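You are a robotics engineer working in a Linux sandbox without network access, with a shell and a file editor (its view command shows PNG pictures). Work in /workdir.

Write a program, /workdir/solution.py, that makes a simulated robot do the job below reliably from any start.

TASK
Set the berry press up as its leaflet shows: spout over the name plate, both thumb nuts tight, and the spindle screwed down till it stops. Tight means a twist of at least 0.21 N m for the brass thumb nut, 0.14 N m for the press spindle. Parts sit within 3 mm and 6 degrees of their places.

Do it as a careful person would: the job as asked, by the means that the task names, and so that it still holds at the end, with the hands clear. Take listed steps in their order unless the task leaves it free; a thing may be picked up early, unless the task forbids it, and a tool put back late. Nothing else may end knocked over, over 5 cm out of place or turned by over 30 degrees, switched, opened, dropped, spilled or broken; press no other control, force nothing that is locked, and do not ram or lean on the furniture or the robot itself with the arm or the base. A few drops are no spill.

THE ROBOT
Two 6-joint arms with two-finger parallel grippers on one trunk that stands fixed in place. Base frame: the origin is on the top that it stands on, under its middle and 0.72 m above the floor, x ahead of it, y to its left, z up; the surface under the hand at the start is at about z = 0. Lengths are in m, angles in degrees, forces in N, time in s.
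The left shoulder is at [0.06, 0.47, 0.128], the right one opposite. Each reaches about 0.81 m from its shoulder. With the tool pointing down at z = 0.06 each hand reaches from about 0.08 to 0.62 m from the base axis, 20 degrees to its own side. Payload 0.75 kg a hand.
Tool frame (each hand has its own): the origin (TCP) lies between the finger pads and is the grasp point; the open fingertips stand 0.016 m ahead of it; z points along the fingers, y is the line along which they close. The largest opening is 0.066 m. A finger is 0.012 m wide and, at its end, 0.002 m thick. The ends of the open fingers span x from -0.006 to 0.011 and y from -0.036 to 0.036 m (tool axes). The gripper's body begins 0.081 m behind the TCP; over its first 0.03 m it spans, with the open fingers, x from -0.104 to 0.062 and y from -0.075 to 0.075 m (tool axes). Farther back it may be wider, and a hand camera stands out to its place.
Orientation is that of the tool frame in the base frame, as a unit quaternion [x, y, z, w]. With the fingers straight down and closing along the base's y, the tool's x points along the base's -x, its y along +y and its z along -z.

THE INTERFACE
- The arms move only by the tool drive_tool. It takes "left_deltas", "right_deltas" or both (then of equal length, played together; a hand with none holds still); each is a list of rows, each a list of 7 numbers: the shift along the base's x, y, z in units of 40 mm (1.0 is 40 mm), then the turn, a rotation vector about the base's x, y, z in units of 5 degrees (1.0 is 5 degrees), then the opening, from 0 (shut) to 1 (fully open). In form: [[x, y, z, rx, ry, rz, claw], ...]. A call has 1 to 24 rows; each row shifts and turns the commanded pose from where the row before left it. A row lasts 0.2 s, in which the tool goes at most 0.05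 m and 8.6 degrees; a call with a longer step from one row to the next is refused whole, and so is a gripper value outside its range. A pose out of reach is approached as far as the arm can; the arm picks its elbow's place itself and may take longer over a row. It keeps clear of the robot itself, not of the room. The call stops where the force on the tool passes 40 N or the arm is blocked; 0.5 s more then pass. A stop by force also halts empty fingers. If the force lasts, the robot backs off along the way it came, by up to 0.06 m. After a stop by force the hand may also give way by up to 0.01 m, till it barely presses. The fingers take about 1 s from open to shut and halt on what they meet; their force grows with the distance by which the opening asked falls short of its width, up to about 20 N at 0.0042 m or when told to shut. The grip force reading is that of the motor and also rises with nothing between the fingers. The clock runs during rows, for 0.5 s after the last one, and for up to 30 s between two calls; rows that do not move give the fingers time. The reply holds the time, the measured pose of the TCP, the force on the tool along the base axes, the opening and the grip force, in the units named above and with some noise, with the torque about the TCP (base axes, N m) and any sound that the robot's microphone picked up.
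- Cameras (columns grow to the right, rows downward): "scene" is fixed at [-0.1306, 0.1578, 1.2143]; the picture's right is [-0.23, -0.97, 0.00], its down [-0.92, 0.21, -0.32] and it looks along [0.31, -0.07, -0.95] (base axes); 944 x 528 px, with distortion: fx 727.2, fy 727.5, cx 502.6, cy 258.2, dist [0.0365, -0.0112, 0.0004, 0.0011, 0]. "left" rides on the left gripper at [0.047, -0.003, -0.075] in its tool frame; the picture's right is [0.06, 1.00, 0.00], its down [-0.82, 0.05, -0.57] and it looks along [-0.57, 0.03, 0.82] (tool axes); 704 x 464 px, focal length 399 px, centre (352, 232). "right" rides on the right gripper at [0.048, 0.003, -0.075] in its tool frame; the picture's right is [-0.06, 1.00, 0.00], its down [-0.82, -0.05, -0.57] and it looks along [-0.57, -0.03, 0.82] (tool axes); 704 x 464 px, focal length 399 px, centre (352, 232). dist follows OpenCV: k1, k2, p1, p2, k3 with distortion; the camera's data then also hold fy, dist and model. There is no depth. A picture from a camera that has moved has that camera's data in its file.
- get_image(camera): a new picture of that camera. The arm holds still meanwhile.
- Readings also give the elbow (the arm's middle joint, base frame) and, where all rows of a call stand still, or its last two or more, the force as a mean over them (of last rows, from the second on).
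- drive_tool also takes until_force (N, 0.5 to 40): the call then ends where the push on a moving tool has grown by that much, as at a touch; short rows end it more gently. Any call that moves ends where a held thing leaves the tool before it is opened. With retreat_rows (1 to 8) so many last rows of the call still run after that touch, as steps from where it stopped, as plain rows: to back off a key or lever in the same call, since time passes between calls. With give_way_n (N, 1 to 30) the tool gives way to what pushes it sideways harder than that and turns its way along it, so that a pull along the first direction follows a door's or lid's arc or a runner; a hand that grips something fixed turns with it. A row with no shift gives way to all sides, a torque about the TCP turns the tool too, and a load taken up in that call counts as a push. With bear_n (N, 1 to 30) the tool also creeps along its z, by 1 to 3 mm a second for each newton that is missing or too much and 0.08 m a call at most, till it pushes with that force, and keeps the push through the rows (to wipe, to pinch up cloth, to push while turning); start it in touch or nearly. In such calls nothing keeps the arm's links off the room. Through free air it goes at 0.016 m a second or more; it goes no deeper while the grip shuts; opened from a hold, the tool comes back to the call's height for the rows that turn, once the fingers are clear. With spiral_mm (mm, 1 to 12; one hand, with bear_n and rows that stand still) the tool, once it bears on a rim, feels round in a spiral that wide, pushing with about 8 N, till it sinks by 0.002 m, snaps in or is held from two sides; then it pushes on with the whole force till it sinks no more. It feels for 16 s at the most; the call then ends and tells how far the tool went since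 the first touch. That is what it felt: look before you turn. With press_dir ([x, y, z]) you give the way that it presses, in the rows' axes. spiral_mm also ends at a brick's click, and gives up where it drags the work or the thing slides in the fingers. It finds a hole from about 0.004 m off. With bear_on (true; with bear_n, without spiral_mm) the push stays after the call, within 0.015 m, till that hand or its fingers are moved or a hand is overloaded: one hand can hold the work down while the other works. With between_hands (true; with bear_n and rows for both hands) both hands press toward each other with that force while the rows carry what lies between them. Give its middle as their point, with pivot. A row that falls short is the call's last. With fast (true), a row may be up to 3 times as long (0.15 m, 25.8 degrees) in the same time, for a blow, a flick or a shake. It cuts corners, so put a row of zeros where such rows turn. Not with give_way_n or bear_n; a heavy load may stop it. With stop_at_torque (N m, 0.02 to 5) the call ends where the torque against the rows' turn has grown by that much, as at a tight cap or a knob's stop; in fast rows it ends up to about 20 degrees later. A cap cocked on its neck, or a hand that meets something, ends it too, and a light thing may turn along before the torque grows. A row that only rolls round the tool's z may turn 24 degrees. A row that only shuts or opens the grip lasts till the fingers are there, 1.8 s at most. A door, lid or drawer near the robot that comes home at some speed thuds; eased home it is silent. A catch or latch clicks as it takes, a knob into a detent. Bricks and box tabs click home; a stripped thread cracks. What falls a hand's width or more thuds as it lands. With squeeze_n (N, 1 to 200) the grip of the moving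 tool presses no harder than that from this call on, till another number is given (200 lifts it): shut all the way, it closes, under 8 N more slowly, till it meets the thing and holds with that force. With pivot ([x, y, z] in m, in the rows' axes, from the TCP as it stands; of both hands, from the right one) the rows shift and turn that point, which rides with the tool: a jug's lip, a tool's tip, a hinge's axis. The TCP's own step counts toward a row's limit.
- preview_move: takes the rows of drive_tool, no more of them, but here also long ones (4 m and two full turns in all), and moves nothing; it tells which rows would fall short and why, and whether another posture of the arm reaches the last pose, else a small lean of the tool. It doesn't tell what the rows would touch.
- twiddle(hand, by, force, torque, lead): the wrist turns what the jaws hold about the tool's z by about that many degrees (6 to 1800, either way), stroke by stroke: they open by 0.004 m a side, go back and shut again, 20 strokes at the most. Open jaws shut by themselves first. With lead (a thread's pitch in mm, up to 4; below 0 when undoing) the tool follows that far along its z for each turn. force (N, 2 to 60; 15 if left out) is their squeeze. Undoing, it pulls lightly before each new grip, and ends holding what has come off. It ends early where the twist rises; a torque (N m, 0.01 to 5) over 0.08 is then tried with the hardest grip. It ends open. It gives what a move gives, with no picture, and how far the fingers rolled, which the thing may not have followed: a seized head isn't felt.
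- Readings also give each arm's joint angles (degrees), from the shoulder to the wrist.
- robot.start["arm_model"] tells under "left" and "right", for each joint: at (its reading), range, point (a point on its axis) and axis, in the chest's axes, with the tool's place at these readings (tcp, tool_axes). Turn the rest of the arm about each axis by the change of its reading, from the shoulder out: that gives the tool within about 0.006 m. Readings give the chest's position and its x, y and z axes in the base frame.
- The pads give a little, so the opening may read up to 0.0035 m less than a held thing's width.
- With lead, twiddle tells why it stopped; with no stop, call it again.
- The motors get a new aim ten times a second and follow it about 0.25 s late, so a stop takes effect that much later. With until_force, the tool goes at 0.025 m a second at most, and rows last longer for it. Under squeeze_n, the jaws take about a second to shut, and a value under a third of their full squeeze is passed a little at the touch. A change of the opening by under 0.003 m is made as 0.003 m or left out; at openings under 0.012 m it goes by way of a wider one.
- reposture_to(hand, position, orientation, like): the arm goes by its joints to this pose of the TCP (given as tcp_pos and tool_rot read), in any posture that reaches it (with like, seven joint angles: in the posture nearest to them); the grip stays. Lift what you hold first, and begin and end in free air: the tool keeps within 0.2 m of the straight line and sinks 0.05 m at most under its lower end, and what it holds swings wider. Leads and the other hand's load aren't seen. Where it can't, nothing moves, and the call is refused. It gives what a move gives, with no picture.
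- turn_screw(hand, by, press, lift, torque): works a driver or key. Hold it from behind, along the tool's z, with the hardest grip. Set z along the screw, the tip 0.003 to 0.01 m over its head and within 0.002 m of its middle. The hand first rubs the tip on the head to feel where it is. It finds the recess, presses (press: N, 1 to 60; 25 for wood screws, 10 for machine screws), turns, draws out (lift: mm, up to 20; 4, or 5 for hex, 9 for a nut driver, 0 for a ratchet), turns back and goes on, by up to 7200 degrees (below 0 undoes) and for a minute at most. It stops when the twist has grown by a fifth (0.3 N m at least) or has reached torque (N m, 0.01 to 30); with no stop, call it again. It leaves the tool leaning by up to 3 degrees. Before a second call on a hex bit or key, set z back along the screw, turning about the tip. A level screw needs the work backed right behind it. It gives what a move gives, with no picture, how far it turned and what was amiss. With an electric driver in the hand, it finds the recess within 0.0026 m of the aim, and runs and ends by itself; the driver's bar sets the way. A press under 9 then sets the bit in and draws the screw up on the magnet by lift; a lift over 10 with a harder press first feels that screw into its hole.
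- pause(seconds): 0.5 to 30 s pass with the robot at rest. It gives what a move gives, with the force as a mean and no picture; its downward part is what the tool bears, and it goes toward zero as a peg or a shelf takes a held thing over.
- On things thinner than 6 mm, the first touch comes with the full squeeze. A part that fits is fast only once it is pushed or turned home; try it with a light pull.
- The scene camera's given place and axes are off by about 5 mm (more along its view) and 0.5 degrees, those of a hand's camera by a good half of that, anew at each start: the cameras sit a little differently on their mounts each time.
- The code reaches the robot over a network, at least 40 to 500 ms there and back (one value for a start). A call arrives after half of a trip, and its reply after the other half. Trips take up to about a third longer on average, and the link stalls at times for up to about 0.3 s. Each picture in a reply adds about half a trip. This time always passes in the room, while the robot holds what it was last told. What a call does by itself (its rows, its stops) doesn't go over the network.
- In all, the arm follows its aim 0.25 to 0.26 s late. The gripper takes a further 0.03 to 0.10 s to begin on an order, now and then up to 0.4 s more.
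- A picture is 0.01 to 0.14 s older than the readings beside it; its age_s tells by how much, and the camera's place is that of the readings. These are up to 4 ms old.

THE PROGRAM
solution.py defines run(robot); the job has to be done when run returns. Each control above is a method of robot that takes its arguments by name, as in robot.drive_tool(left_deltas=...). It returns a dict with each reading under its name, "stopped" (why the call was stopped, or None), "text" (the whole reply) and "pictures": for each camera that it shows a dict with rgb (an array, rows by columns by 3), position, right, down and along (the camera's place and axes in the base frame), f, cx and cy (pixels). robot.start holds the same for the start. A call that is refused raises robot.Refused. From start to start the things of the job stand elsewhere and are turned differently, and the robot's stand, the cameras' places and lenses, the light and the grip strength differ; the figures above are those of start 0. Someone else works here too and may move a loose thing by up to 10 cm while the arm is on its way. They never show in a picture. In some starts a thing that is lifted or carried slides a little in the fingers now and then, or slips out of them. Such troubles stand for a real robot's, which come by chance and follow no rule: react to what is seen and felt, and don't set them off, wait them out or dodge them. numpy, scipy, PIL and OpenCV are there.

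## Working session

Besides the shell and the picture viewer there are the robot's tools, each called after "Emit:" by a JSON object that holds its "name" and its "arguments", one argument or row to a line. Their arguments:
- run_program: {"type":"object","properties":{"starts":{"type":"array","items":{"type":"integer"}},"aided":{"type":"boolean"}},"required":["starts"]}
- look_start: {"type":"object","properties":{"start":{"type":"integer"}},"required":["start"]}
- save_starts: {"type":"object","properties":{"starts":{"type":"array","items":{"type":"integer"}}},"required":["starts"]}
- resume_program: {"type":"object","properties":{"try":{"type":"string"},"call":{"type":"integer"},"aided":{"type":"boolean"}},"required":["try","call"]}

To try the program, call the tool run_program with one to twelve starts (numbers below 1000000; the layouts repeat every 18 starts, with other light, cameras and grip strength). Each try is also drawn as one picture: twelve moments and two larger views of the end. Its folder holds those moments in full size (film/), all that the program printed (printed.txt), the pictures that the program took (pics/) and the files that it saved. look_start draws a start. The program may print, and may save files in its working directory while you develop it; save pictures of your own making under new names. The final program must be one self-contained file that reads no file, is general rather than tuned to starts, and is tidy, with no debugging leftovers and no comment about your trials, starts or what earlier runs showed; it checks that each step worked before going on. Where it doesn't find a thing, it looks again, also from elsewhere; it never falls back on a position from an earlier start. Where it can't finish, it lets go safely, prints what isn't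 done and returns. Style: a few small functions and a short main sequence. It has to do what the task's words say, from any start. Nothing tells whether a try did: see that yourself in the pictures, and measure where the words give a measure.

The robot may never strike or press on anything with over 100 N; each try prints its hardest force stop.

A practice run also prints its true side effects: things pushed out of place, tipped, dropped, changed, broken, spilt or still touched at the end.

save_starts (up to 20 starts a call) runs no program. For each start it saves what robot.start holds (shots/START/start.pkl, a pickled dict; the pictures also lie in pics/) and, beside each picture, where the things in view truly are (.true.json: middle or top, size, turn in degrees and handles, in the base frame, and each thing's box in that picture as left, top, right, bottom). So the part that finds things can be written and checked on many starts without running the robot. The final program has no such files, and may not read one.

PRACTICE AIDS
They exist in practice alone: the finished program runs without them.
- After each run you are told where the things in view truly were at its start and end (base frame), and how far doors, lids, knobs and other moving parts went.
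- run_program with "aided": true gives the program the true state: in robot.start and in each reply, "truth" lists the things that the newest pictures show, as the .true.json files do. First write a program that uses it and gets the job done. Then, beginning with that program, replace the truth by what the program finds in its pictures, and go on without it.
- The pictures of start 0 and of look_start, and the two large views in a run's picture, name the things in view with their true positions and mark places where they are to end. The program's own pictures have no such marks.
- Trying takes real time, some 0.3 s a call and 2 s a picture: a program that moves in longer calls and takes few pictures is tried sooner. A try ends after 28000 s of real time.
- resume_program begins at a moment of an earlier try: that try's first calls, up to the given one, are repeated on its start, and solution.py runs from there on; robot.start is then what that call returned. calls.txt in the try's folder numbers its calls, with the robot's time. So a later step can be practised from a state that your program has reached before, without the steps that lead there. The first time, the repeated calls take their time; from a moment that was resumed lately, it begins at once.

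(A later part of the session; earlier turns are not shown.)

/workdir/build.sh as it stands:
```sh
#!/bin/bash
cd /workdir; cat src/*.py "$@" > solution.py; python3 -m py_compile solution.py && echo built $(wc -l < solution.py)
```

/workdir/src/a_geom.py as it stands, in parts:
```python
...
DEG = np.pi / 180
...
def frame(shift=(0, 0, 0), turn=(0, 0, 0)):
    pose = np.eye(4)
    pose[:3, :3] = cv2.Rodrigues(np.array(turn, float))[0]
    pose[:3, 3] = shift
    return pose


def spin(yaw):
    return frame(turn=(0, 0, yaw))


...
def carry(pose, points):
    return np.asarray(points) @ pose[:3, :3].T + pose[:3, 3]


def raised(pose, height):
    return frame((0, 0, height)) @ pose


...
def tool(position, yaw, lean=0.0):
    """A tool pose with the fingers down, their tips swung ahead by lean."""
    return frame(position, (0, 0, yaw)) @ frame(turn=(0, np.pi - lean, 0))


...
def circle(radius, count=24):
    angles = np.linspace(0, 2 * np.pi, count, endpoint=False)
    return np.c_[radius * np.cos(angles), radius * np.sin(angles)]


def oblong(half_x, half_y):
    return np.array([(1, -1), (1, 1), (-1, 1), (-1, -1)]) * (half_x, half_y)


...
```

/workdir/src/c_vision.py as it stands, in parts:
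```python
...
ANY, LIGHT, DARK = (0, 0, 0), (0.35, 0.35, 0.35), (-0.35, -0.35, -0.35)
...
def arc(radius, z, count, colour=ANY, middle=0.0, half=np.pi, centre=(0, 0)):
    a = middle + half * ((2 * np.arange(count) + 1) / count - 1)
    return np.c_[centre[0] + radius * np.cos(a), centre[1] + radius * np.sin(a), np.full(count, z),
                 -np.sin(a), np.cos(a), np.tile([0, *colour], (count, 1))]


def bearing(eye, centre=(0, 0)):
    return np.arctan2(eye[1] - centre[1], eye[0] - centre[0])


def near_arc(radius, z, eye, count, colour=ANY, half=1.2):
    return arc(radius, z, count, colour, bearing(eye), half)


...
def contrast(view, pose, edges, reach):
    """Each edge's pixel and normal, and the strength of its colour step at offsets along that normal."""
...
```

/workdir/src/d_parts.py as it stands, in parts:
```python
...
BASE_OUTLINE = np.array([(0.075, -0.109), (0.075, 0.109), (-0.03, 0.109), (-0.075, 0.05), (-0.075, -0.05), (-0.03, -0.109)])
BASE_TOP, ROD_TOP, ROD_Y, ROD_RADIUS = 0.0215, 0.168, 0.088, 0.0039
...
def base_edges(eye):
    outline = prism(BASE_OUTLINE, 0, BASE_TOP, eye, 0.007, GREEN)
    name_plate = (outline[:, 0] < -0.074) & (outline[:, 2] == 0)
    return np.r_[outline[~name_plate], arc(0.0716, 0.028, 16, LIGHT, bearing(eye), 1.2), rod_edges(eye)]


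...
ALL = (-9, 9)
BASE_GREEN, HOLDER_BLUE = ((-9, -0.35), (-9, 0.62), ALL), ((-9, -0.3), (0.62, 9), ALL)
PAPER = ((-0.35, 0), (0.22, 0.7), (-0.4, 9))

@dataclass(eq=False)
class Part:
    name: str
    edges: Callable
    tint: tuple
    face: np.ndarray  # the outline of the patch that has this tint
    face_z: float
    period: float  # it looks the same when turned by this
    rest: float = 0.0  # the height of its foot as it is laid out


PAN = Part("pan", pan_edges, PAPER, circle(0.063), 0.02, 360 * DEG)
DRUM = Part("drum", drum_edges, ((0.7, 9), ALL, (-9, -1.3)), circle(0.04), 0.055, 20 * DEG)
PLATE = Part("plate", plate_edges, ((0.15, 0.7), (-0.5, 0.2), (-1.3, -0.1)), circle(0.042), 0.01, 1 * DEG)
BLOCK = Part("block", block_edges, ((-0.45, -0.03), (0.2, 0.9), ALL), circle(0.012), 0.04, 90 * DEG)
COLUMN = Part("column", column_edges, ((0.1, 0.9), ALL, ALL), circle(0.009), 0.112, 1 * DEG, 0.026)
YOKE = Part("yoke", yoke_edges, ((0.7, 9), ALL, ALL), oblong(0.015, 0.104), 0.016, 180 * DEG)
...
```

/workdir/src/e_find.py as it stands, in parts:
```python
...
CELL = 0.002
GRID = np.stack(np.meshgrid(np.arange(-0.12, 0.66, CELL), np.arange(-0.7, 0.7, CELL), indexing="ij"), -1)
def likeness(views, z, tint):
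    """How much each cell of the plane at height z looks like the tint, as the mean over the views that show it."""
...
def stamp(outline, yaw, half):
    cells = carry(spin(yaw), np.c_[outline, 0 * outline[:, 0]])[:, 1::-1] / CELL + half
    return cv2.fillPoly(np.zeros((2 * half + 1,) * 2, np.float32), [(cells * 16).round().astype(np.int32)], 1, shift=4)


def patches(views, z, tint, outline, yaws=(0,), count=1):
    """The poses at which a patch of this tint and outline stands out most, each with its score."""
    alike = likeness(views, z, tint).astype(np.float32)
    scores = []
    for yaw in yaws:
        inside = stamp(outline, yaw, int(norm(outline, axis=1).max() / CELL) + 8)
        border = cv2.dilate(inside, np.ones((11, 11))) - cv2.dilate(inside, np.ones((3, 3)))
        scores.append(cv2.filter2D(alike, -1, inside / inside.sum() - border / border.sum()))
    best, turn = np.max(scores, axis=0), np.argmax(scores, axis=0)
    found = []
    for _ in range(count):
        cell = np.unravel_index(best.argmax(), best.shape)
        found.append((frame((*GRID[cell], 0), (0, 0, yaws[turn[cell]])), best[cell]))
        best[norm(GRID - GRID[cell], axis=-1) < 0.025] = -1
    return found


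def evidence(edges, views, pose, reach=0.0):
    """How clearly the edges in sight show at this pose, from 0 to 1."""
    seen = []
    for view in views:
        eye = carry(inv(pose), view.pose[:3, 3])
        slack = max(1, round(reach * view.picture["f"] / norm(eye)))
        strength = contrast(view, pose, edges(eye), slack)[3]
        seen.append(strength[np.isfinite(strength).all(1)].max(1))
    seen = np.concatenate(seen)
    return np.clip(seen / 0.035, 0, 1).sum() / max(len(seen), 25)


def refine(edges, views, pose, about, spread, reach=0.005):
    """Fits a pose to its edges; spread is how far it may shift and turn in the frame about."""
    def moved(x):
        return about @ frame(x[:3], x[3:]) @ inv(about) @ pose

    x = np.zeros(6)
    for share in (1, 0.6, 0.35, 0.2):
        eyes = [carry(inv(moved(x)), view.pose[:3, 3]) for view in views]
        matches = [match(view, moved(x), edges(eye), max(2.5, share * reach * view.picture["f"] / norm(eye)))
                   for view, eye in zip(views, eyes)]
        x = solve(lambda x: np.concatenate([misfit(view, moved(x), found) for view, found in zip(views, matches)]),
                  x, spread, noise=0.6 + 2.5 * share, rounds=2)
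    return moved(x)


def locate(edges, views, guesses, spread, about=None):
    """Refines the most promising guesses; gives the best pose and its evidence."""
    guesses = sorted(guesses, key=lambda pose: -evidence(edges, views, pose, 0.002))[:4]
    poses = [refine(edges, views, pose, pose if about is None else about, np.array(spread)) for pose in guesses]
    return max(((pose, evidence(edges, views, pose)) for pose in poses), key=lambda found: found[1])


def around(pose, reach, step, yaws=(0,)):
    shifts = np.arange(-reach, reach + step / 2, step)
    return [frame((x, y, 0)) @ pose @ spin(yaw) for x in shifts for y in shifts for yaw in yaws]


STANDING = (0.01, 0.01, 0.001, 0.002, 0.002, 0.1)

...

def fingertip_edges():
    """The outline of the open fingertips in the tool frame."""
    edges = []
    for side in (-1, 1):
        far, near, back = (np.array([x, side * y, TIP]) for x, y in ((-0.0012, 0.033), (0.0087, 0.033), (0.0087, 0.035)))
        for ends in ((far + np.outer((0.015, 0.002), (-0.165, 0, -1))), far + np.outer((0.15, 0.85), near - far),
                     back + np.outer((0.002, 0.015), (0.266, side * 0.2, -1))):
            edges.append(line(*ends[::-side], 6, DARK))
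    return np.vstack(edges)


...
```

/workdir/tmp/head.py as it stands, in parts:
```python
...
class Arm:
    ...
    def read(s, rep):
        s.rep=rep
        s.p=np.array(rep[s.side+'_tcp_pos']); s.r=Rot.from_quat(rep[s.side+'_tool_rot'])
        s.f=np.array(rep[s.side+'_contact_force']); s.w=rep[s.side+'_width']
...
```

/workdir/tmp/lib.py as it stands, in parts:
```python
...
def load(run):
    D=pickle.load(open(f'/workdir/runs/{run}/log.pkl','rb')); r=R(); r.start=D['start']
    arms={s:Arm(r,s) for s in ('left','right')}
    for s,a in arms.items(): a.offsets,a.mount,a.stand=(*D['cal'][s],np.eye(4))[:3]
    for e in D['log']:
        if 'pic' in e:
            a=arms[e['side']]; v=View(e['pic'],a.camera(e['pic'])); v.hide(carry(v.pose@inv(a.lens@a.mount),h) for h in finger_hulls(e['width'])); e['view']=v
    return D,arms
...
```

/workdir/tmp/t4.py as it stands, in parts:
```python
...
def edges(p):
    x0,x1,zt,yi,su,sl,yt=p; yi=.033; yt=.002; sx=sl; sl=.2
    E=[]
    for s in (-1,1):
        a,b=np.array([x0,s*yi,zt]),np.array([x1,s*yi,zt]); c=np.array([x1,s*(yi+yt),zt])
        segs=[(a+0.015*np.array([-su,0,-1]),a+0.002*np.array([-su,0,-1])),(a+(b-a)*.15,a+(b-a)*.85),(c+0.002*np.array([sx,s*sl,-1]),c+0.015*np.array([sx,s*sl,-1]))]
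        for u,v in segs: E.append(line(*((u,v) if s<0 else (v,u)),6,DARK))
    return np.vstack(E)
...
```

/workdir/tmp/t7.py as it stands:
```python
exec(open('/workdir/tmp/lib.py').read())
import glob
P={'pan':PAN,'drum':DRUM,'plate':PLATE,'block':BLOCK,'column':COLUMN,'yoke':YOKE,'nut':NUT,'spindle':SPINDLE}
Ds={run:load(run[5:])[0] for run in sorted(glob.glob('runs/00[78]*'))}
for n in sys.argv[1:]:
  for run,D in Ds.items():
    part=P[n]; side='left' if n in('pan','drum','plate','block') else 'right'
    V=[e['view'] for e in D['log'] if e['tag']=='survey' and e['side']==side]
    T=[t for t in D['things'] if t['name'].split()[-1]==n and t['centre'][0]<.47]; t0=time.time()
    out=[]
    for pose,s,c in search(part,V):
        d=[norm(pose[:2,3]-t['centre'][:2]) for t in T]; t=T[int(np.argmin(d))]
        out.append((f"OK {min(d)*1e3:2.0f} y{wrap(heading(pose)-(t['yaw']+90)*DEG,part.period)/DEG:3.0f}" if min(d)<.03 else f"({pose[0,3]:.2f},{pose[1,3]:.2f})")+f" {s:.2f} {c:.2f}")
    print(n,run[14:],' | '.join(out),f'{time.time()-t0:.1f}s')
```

```bash
cd /workdir && python3 - <<'E'
s=open('src/d_parts.py').read()
a=s.index("@dataclass")
s=s[:a]+'''PAD = np.array([0.003, 0, 0.005])  # the middle of the fingers' hold, in the tool frame


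def pinch(point, lean_deg, yaw=0.0, roll=0.0):
    return frame(point, (0, 0, yaw)) @ frame(turn=(roll, 0, 0)) @ tool((0, 0, 0), 0, lean_deg * DEG) @ frame(-PAD)


def wall_grips(radius, z, slope, angles_deg):
    return [spin(angle * DEG) @ pinch((radius, 0, z), lean, side * np.pi / 2, side * slope)
            for angle in angles_deg for side in (-1, 1) for lean in (15, 25, 35)]


@dataclass(eq=False)
class Part:
    name: str
    edges: Callable
    tint: tuple
    face: np.ndarray  # the outline of the patch that has this tint
    face_z: float
    period: float  # it looks the same when turned by this
    posts: list  # upright cylinders that cover it: x, y, radius, top
    grips: list  # tool poses in its frame, the preferred ones first
    width: float  # between the fingers
    entry: float  # how far above its seat it meets what guides it
    slack: float  # how far off the middle it may be there
    rest: float = 0.0  # the height of its foot as it is laid out


ROUND = 15 * DEG
PAN = Part("pan", pan_edges, PAPER, circle(0.063), 0.02, 360 * DEG, [(0, 0, 0.067, 0.027), (-0.085, 0, 0.015, 0.02)],
           wall_grips(0.0642, 0.022, 12 * DEG, range(-150, 151, 15)), 0.003, 0.008, 0.001)
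DRUM = Part("drum", drum_edges, ((0.7, 9), ALL, (-9, -1.3)), circle(0.04), 0.055, 20 * DEG, [(0, 0, 0.053, 0.075)],
            wall_grips(0.048, 0.066, 0, [0]), 0.007, 0.026, 0.001)
PLATE = Part("plate", plate_edges, ((0.15, 0.7), (-0.5, 0.2), (-1.3, -0.1)), circle(0.042), 0.01, ROUND,
             [(0, 0, 0.044, 0.01), (0, 0, 0.011, 0.036)], [pinch((0, 0, 0.027), lean) for lean in (15, 25, 35)], 0.022, 0.027, 0.0008)
BLOCK = Part("block", block_edges, ((-0.45, -0.03), (0.2, 0.9), ALL), circle(0.012), 0.04, 90 * DEG, [(0, 0, 0.028, 0.04)],
             [pinch((0, 0, 0.028), lean) for lean in (15, 25, 35)], 0.042, 0.027, 0.0008)
COLUMN = Part("column", column_edges, (ALL, ALL, (-9, -1.1)), circle(0.004), 0.112, ROUND, [(0, 0, 0.01, 0.112)],
              [pinch((0, 0, 0.095), lean) for lean in (25, 35, 45)], 0.02, 0.1465, 0.0005, 0.026)
YOKE = Part("yoke", yoke_edges, ((0.7, 9), ALL, ALL), oblong(0.015, 0.104), 0.016, 180 * DEG,
            [(0, y, 0.02, 0.02) for y in np.linspace(-0.09, 0.09, 7)],
            [pinch((0, 0, 0.014), lean, np.pi / 2) for lean in (10, 20, 30)], 0.03, 0.0345, 0.0005)
NUT = Part("nut", nut_edges, ((-0.1, 0.7), (-9, -0.3), ALL), circle(0.013), 0.013, ROUND, [(0, 0, 0.015, 0.015)],
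           [pinch((-0.002, 0, 0.0145), 0)], 0.029, 0.004, 0.0005)
SPINDLE = Part("spindle", spindle_edges, ((-0.45, 0.1), (0.1, 0.9), (-9, -0.5)), circle(0.023), 0.082, 45 * DEG,
               [(0, 0, 0.026, 0.086)], [pinch((-0.002, 0, 0.076), 0, 22.5 * DEG)], 0.047, 0.004, 0.0006, 0.004)
BASE_POSTS = [(0, 0, 0.076, 0.028), (0.022, 0.058, 0.06, 0.022), (0.022, -0.058, 0.06, 0.022),
              (0, ROD_Y, 0.005, ROD_TOP), (0, -ROD_Y, 0.005, ROD_TOP)]
HOLDER_POSTS = [(0, y, 0.04, 0.026) for y in np.linspace(-0.08, 0.08, 5)] + [(0, y, 0.005, 0.046) for y in (-0.075, -0.015, 0.015, 0.075)]


'''
open('src/d_parts.py','w').write(s)
s=open('src/e_find.py').read()
a=s.index("def patches"); b=s.index("def evidence")
s=s[:a]+'''def patches(alike, outline, yaws=(0,), count=1, zone=True):
    """The poses within the zone at which a patch of this outline stands out most, each with its score."""
    scores = []
    for yaw in yaws:
        inside = stamp(outline, yaw, int(norm(outline, axis=1).max() / CELL) + 8)
        border = cv2.dilate(inside, np.ones((11, 11))) - cv2.dilate(inside, np.ones((3, 3)))
        scores.append(cv2.filter2D(np.float32(alike), -1, inside / inside.sum() - border / border.sum()))
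    best, turn = np.max(scores, axis=0) * zone, np.argmax(scores, axis=0)
    found = []
    for _ in range(count):
        cell = np.unravel_index(best.argmax(), best.shape)
        found.append((frame((*GRID[cell], 0), (0, 0, yaws[turn[cell]])), best[cell]))
        best[norm(GRID - GRID[cell], axis=-1) < 0.015 + abs(outline).max()] = -1
    return found


'''+s[b:]
a=s.index("def evidence"); b=s.index("def refine")
s=s[:a]+'''def evidence(edges, views, pose, reach=0.0):
    """How clearly the edges in sight show at this pose, from 0 to 1."""
    seen = [np.full(12, 0.015)]
    for view in views:
        eye = carry(inv(pose), view.pose[:3, 3])
        strength = contrast(view, pose, edges(eye), max(1, round(reach * view.picture["f"] / norm(eye))))[3]
        seen.append(strength[np.isfinite(strength).all(1)].max(1))
    return np.clip(np.concatenate(seen) / 0.035, 0, 1).mean()


'''+s[b:]
a=s.index("STANDING"); b=s.index("def fingertip_edges")
s=s[:a]+'''def standing(part, views, pose, reach=0.004):
    """Fits a part that stands upright about here, turned any way."""
    spread = (0.01, 0.01, 0.0012, 0.002, 0.002, 0.1)
    pose, _ = locate(part.edges, views, around(pose, reach, 0.003), spread)
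    return locate(part.edges, views, around(pose, 0, 1, part.yaws), spread)


def search(part, views, zone):
    """The places in the zone where such a part seems to stand, the likeliest first."""
    found = []
    alike = likeness(views, part.rest + part.face_z, part.tint)
    for pose, score in patches(alike, part.face, part.yaws if part is YOKE else (0,), 6, zone):
        if score > 0.25:
            pose = raised(pose, part.rest)
            pose, clear = standing(part, sorted(views, key=lambda view: -evidence(part.edges, [view], pose, 0.004))[:3], pose)
            found.append((pose, score, clear))
    return sorted(found, key=lambda entry: -0.5 * entry[1] - entry[2])


def rough_base(view, yaws):
    return patches(likeness([view], 0.018, BASE_GREEN), BASE_OUTLINE, yaws)[0]


'''+s[b:]
open('src/e_find.py','w').write(s)
s=open('src/d_parts.py').read()
s=s.replace('''as it is laid out

''','''as it is laid out

    @property
    def yaws(self):
        """The turns among which its own is sought."""
        return [0] if self.period == ROUND else np.arange(0, self.period, min(self.period / 5, 5 * DEG))

''',1)
s=s.replace("arc(0.0716, 0.028, 16, LIGHT, bearing(eye), 1.2)","near_arc(0.0716, 0.028, eye, 16, LIGHT)")
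open('src/d_parts.py','w').write(s)
s=open('tmp/t7.py').read()
s=s.replace("search(part,V)","search(part,V,zone)[:4]").replace("    out=[]","    out=[]; sg=1 if side=='left' else -1; rad=norm(GRID-(.06,.47*sg),axis=-1); zone=(rad>.11)&(rad<.62)&(GRID[...,1]*sg>-.05)&(abs(GRID[...,1])<.6)")
open('tmp/t7.py','w').write(s)
E
./build.sh; (python3 tmp/t7.py pan block > tmp/a.txt &  python3 tmp/t7.py column spindle > tmp/b.txt; wait; cat tmp/a.txt tmp/b.txt)
```

```text
built 632
pan 0 OK 16 y  1 0.69 0.96 | (0.54,0.47) 0.33 0.60 | (0.50,0.32) 0.36 0.50 | (0.60,0.56) 0.27 0.50 1.3s
pan 15 OK 19 y  1 0.67 0.92 | (0.57,0.49) 0.27 0.57 | (0.50,0.27) 0.36 0.53 | (0.52,0.42) 0.30 0.54 1.2s
pan 12 OK 17 y  2 0.69 0.95 | (0.48,0.61) 0.37 0.61 | (0.58,0.29) 0.26 0.55 | (0.59,0.16) 0.33 0.49 1.5s
pan 14 OK 15 y  2 0.66 0.94 | (0.49,0.54) 0.31 0.52 | (0.58,0.23) 0.28 0.51 | (0.49,0.39) 0.35 0.46 1.2s
pan 2 OK 17 y  1 0.66 0.94 | (0.54,0.28) 0.39 0.50 | (0.58,0.41) 0.35 0.50 | (0.60,0.49) 0.29 0.45 1.2s
pan 5 OK 15 y  1 0.70 0.96 | (0.51,0.37) 0.37 0.52 | (0.55,0.51) 0.36 0.52 | (0.62,0.21) 0.26 0.54 1.2s
pan 6 OK 16 y  1 0.66 0.95 | (0.57,0.56) 0.29 0.54 | (0.56,0.48) 0.33 0.52 | (0.65,0.58) 0.29 0.43 1.4s
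pan 7 OK  8 y  4 0.80 0.88 | (0.47,0.38) 0.35 0.61 | (0.57,0.29) 0.27 0.59 | (0.48,0.59) 0.33 0.54 1.5s
block 0 OK  6 y -0 0.89 0.81 | (0.45,0.26) 0.45 0.57 | (0.48,0.56) 0.49 0.53 | (0.47,0.43) 0.46 0.52 1.2s
block 15 OK  7 y  1 0.49 0.83 | (0.48,0.20) 0.39 0.70 | (0.43,0.22) 0.44 0.62 | (0.50,0.52) 0.49 0.55 1.2s
block 12 OK  2 y  1 0.64 0.90 | (0.43,0.31) 0.52 0.51 | (0.43,0.33) 0.43 0.51 | (0.31,-0.04) 0.58 0.43 1.2s
block 14 OK  2 y -0 0.78 0.87 | (0.44,0.32) 0.46 0.50 | (0.33,-0.04) 0.56 0.45 | (0.44,0.45) 0.46 0.46 1.2s
block 2 OK  5 y -0 0.53 0.85 | (0.54,0.50) 0.48 0.51 | (0.51,0.36) 0.50 0.50 | (0.50,0.33) 0.49 0.50 1.2s
block 5 OK  2 y  0 0.72 0.88 | (0.47,0.30) 0.49 0.60 | (-0.10,0.08) 0.50 0.58 | (0.48,0.42) 0.53 0.49 1.2s
block 6 OK  1 y -1 0.61 0.87 | (0.48,0.42) 0.53 0.49 | (0.51,0.58) 0.47 0.52 | (0.48,0.40) 0.49 0.46 1.2s
block 7 OK 11 y -0 0.82 0.87 | (0.43,0.31) 0.53 0.56 | (0.31,-0.04) 0.56 0.51 | (0.42,0.33) 0.46 0.53 1.2s
column 0 OK  9 y -6 0.71 0.94 | (0.29,-0.30) 0.84 0.56 | (0.02,-0.03) 0.91 0.52 | (0.21,-0.21) 0.74 0.57 0.7s
column 15 (0.64,-0.53) 0.88 0.61 | (0.63,-0.40) 0.88 0.52 | (0.51,-0.51) 0.87 0.49 | (0.53,-0.44) 0.89 0.48 0.7s
column 12 OK  2 y -4 0.71 0.93 | (0.02,-0.03) 0.77 0.51 | (0.48,-0.50) 0.71 0.50 | (0.23,-0.58) 0.84 0.43 0.7s
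column 14 (0.02,-0.03) 0.78 0.51 | (-0.02,-0.06) 0.68 0.55 | (0.24,-0.60) 0.80 0.46 | (0.48,-0.50) 0.71 0.47 0.7s
column 2 (0.02,-0.02) 0.90 0.53 | (0.36,0.02) 0.74 0.52 | (0.56,-0.22) 0.66 0.52 | (-0.01,-0.06) 0.65 0.46 0.7s
column 5 (0.02,-0.02) 0.87 0.49 | (0.22,-0.19) 0.75 0.53 | (0.29,-0.30) 0.82 0.43 | (0.53,-0.17) 0.76 0.43 0.7s
column 6 (0.02,-0.04) 0.91 0.54 | (0.43,-0.54) 0.84 0.50 | (0.64,-0.39) 0.87 0.43 | (0.63,-0.47) 0.86 0.43 0.6s
column 7 (0.01,-0.03) 0.78 0.49 | (-0.02,-0.06) 0.68 0.54 | (0.52,-0.15) 0.80 0.43 | (0.23,-0.59) 0.86 0.36 0.7s
spindle 0 OK 10 y  0 0.83 0.93 | (0.47,-0.55) 0.66 0.69 | (0.48,-0.38) 0.64 0.60 | (0.01,-0.05) 0.47 0.63 1.9s
spindle 15 OK  4 y  1 0.70 0.82 | (0.01,-0.05) 0.56 0.63 | (-0.00,0.01) 0.51 0.63 | (0.35,-0.58) 0.59 0.52 1.9s
spindle 12 OK  2 y -0 0.64 0.95 | (0.53,-0.49) 0.62 0.65 | (0.01,-0.05) 0.48 0.60 | (0.53,-0.32) 0.55 0.56 1.8s
spindle 14 OK  1 y -1 0.68 0.94 | (0.53,-0.50) 0.66 0.68 | (-0.00,0.02) 0.44 0.66 | (0.01,-0.04) 0.49 0.61 1.9s
spindle 2 OK  3 y -0 0.62 0.94 | (0.48,-0.41) 0.66 0.59 | (0.00,0.02) 0.43 0.63 | (-0.00,-0.05) 0.44 0.58 1.9s
spindle 5 OK  2 y -0 0.71 0.95 | (0.49,-0.52) 0.51 0.66 | (0.01,-0.05) 0.46 0.63 | (0.51,-0.35) 0.53 0.58 1.9s
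spindle 6 OK  5 y  0 0.81 0.95 | (0.49,-0.37) 0.58 0.62 | (0.01,-0.05) 0.47 0.66 | (0.47,-0.54) 0.57 0.57 1.8s
spindle 7 OK  5 y -0 0.73 0.90 | (0.53,-0.50) 0.60 0.67 | (0.52,-0.33) 0.63 0.57 | (-0.01,0.02) 0.44 0.62 1.9s
```

```bash
cd /workdir && ls src dev
sed -i 's/(ALL, ALL, (-9, -1.1)), circle(0.004), 0.112/((0.05, 0.9), ALL, ALL), circle(0.009), 0.112/' src/d_parts.py && ./build.sh && python3 - <<'E'
s=open('tmp/t7.py').read()
s=s.replace("    for pose,s,c in","""    if n=='column':
        H,hs=patches(likeness(V,.026,HOLDER_BLUE),oblong(.035,.11),np.arange(0,180,5)*DEG,1,zone)[0]; out.append(f'H{hs:.2f}')
        zone=(abs(carry(inv(H),np.dstack([GRID,0*GRID[...,0]]))[...,:2])<(.015,.1)).all(-1)
    for pose,s,c in""")
open('tmp/t7.py','w').write(s)
E
python3 tmp/t7.py column
```

```text
dev:
collect.py

src:
a_geom.py
b_arm.py
c_vision.py
d_parts.py
e_find.py
built 632
column 0 H0.64 | OK 12 y -6 0.60 0.96 | OK  9 y -6 0.55 0.94 0.9s
column 15 H0.31 | OK  3 y -4 0.59 0.93 | OK  4 y -4 0.47 0.96 | OK 18 y -4 0.30 0.56 0.9s
column 12 H0.11 | OK  2 y -4 0.68 0.93 | OK  2 y -4 0.55 0.91 | OK 20 y -4 0.39 0.60 0.9s
column 14 H0.36 | OK  2 y -7 0.81 0.92 | OK  1 y -7 0.61 0.91 0.8s
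column 2 H0.28 | OK  2 y  7 0.64 0.93 | OK  3 y  7 0.49 0.94 | OK 21 y  7 0.42 0.57 | (0.30,-0.43) 0.47 0.46 0.9s
column 5 H0.37 | OK  2 y  3 0.66 0.93 | OK  2 y  3 0.60 0.93 | OK 20 y  3 0.39 0.51 0.8s
column 6 H0.54 | OK  3 y  1 0.57 0.94 | OK  4 y  1 0.56 0.93 | OK 29 y  1 0.74 0.59 | OK 18 y  1 0.46 0.57 0.9s
column 7 H0.26 | OK  5 y -3 0.67 0.95 | OK  7 y -3 0.58 0.91 | OK 23 y -3 0.64 0.66 | (0.34,-0.41) 0.28 0.43 1.0s
```

```bash
cd /workdir && cat build.sh && cat src/a_geom.py src/b_arm.py
```

```text
#!/bin/bash
cd /workdir; cat src/*.py "$@" > solution.py; python3 -m py_compile solution.py && echo built $(wc -l < solution.py)
"""Sets up the berry press: pan, drum, plate, block, columns, yoke, thumb nuts, spindle.

The arms' readings are off by degrees, so both arms are first calibrated on pictures of the press
base. Each part is then found, picked, measured in the hand by both hand cameras, and lowered home.
Poses are 4 x 4 matrices; lengths are in m and angles in rad unless a name says otherwise.
"""
import itertools
from dataclasses import dataclass
from typing import Callable

import cv2
import numpy as np
from numpy.linalg import inv, norm
from scipy.ndimage import gaussian_filter1d
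from scipy.spatial.transform import Rotation

DEG = np.pi / 180


class Trouble(Exception):
    """A step that did not work."""


# ---------------------------------------------------------------- geometry

def frame(shift=(0, 0, 0), turn=(0, 0, 0)):
    pose = np.eye(4)
    pose[:3, :3] = cv2.Rodrigues(np.array(turn, float))[0]
    pose[:3, 3] = shift
    return pose


def spin(yaw):
    return frame(turn=(0, 0, yaw))


def twist(pose):
    return np.r_[pose[:3, 3], Rotation.from_matrix(pose[:3, :3]).as_rotvec()]


def carry(pose, points):
    return np.asarray(points) @ pose[:3, :3].T + pose[:3, 3]


def raised(pose, height):
    return frame((0, 0, height)) @ pose


def heading(pose):
    """Turn about the vertical, read off the y axis, which a leaning tool keeps level."""
    return np.arctan2(-pose[0, 1], pose[1, 1])


def tilt(pose):
    return np.arccos(np.clip(pose[2, 2], -1, 1))


def wrap(angle, period=2 * np.pi):
    return (angle + period / 2) % period - period / 2


def tool(position, yaw, lean=0.0):
    """A tool pose with the fingers down, their tips swung ahead by lean."""
    return frame(position, (0, 0, yaw)) @ frame(turn=(0, np.pi - lean, 0))


def corners(*spans):
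    return np.array(list(itertools.product(*spans)), float)


def circle(radius, count=24):
    angles = np.linspace(0, 2 * np.pi, count, endpoint=False)
    return np.c_[radius * np.cos(angles), radius * np.sin(angles)]


def oblong(half_x, half_y):
    return np.array([(1, -1), (1, 1), (-1, 1), (-1, -1)]) * (half_x, half_y)


def solve(residuals, start, spread, noise, rounds=4):
    """Robust least squares; spread is how far each unknown is expected to lie from zero."""
    x = np.array(start, float)
    for _ in range(rounds):
        r = residuals(x) / noise
        slope = np.array([(residuals(x + step) / noise - r) / 1e-3 for step in np.diag(spread) * 1e-3])
        weighted = slope / (1 + r ** 2)
        x -= spread * np.linalg.solve(weighted @ slope.T + np.eye(len(x)), weighted @ r + x / spread)
    return x


# ---------------------------------------------------------------- arms

OPENING = 0.066
TIP = 0.016
JOINT_LOW = np.array([-170, -88, 12, -170, 10, -168]) * DEG
JOINT_HIGH = np.array([170, 78, 160, 170, 123, 168]) * DEG


def finger_hulls(width):
    """Convex pieces of both fingers at this opening, in the tool frame."""
    hulls = []
    for side in (-1, 1):
        y = side * (width / 2 + np.array([0, 0.003, 0.02, 0.045]))
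        hulls.append(np.r_[corners((-0.007, 0.008), y[:2], [TIP + 0.001]), corners((-0.025, 0.025), y[[0, 2]], [-0.048])])
        hulls.append(corners((-0.028, 0.028), y[[0, 3]], (-0.045, -0.075)))
    return hulls


class Arm:
    """One arm, driven in true coordinates: its readings corrected for its stand and its joint offsets."""

    def __init__(self, robot, side):
        self.robot, self.side = robot, side
        self.inward = -1 if side == "left" else 1  # the way it turns toward the middle
        model = robot.start["arm_model"][side]
        shoulder, elbow, wrist = np.array(model["point"])[[1, 3, 5]]
        self.shoulder = shoulder + robot.start["chest position"]
        self.links = norm([elbow - shoulder, wrist - elbow, model["tcp"] - wrist], axis=1)
        self.stand, self.offsets, self.mount = np.eye(4), np.zeros(6), np.eye(4)
        self.band = np.array([0.15, 0.75, 0.4, 0.18, 0.18, 0.22]) * DEG  # half of each joint's dead band
        self.play = np.zeros(6)  # where in that band each command lies
        self.claw = 1.0
        self.note(robot.start)
        self.lens = inv(self.reading) @ camera_pose(robot.start["pictures"][side])

    def forward(self, q):
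        upper, fore, hand = self.links
        return (frame(self.shoulder, (0, 0, q[0])) @ frame(turn=(0, q[1], 0)) @ frame((0, 0, upper), (0, q[2], 0))
                @ frame((0, 0, fore), (0, 0, q[3])) @ frame(turn=(0, q[4], 0)) @ frame((0, 0, hand), (0, 0, q[5])))

    def joints(self, pose):
        upper, fore, hand = self.links
        wrist = pose[:3, 3] - hand * pose[:3, 2] - self.shoulder
        bend = np.arccos(np.clip((wrist @ wrist - upper ** 2 - fore ** 2) / (2 * upper * fore), -1, 1))
        swing = np.arctan2(wrist[1], wrist[0])
        rise = np.arctan2(norm(wrist[:2]), wrist[2]) - np.arctan2(fore * np.sin(bend), upper + fore * np.cos(bend))
        rest = (spin(swing) @ frame(turn=(0, rise + bend, 0)))[:3, :3].T @ pose[:3, :3]
        return np.array([swing, rise, bend, np.arctan2(rest[1, 2], rest[0, 2]),
                         np.arccos(np.clip(rest[2, 2], -1, 1)), np.arctan2(rest[2, 1], -rest[2, 0])])

    def true(self, q):
        """The tool's true pose at these joint readings."""
        return self.stand @ self.forward(q + self.offsets)

    def aim(self, pose):
        """The joint readings at which the tool truly has this pose."""
        return self.joints(inv(self.stand) @ pose) - self.offsets

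    def azimuth(self, point):
        return np.arctan2(point[1] - self.shoulder[1], point[0] - self.shoulder[0])

    @property
    def pose(self):
        return self.true(self.q)

    def note(self, reply):
        self.reply = reply
        self.reading = frame(reply[self.side + "_tcp_pos"], Rotation.from_quat(reply[self.side + "_tool_rot"]).as_rotvec())
        self.q = self.joints(self.reading)
        self.width = reply[self.side + "_width"]

    def path(self, start, goal, shares):
        """Poses on the straight line, turning the way round that the wrist allows."""
        yaws = [self.azimuth(p[:3, 3]) + wrap(heading(p) - self.azimuth(p[:3, 3])) for p in (start, goal)]
        first, last = spin(-yaws[0]) @ start, spin(-yaws[1]) @ goal
        swing = twist(last @ inv(first))[3:]
        poses = [spin(yaws[0] + s * (yaws[1] - yaws[0])) @ frame(turn=s * swing) @ first for s in shares]
        for s, pose in zip(shares, poses):
            pose[:3, 3] = start[:3, 3] + s * (goal[:3, 3] - start[:3, 3])
        return poses

    def row(self, shift=(0, 0, 0), turn=(0, 0, 0)):
        return [float(v) for v in (*np.divide(shift, 0.04), *np.divide(turn, 5 * DEG), self.claw)]

    def drive(self, rows, **options):
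        for first in range(0, len(rows), 24):
            self.note(self.robot.drive_tool(**{self.side + "_deltas": rows[first:first + 24]}, **options))
            if self.reply["stopped"]:
                break
        return self.reply["stopped"]

    def step(self, goal, pace=0.028, **options):
        """One go at a pose; the command leads each moving joint by its dead band."""
        start, q = self.pose, self.q
        turn = sum(norm(twist(b @ inv(a))[3:]) for a, b in itertools.pairwise(self.path(start, goal, (0, 0.5, 1))))
        count = int(max(norm(goal[:3, 3] - start[:3, 3]) / pace, turn / (4.5 * DEG))) + 1
        even = np.linspace(0, 1, count + 1)
        route = np.array([self.aim(p) for p in self.path(start, goal, even - 0.04 * np.sin(2 * np.pi * even))])
        leads = [self.play]
        for change in np.diff(route, axis=0):
            way = np.sign(change) * (abs(change) * count > 0.05 * DEG)
            leads.append(np.where(way, way * np.maximum(self.band, way * leads[-1]), leads[-1]))
        commands = np.vstack([q + self.play, q + 0.2 * self.play + 0.8 * leads[1], route[1:] + leads[1:]])
        rows = []
        for a, b in itertools.pairwise(map(self.forward, commands)):
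            shift, turn = b[:3, 3] - a[:3, 3], twist(b @ inv(a))[3:]
            pieces = int(max(norm(shift) / 0.045, norm(turn) / (8 * DEG))) + 1
            rows += [self.row(shift / pieces, turn / pieces)] * pieces
        stopped = self.drive(rows + [self.row()] * (count > 2), **options)
        slid = ((self.q - q) * way > 0.12 * DEG) | (abs(self.q - q) > 2 * DEG)
        self.play = np.where(slid, np.sign(leads[-1]) * self.band, np.clip(commands[-1] - self.q, -2.5 * self.band, 2.5 * self.band))
        return stopped

    def miss(self, goal, point=(0, 0, 0)):
        """What a point of the tool frame lacks of its place at the goal."""
        return carry(goal, point) - carry(self.pose, point)

    def move(self, goal, within=0.012, point=(0, 0, 0), tries=4, pace=0.028):
        for _ in range(tries):
            if self.step(goal, pace):
                raise Trouble(f"the {self.side} arm was stopped: {self.reply['stopped']}")
            if norm(self.miss(goal, point) * (1, 1, 0.6)) < within and norm(twist(goal @ inv(self.pose))[3:]) < within * 8:
                return True
        return False

    def grip(self, width, **options):
        self.claw = min(width / OPENING, 1.0)
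        self.drive([self.row()] * 3, **options)

    def camera(self, picture):
        """The true pose of the camera that took this picture."""
        return self.true(self.joints(camera_pose(picture) @ inv(self.lens))) @ self.lens @ self.mount

    def look(self):
        picture = self.robot.get_image(camera=self.side)["pictures"][self.side]
        view = View(picture, self.camera(picture))
        view.hide(carry(view.pose @ inv(self.lens @ self.mount), hull) for hull in finger_hulls(self.width))
        return view

    def facing(self, target, yaw, lean, distance):
        """The tool pose that puts the target between the fingers in the picture, so far from the camera."""
        eye = tool((0, 0, 0), yaw, lean) @ self.lens
        return tool(target - eye[:3, 3] - distance * carry(eye, (0, -0.05, 1)) + distance * eye[:3, 3], yaw, lean)
```

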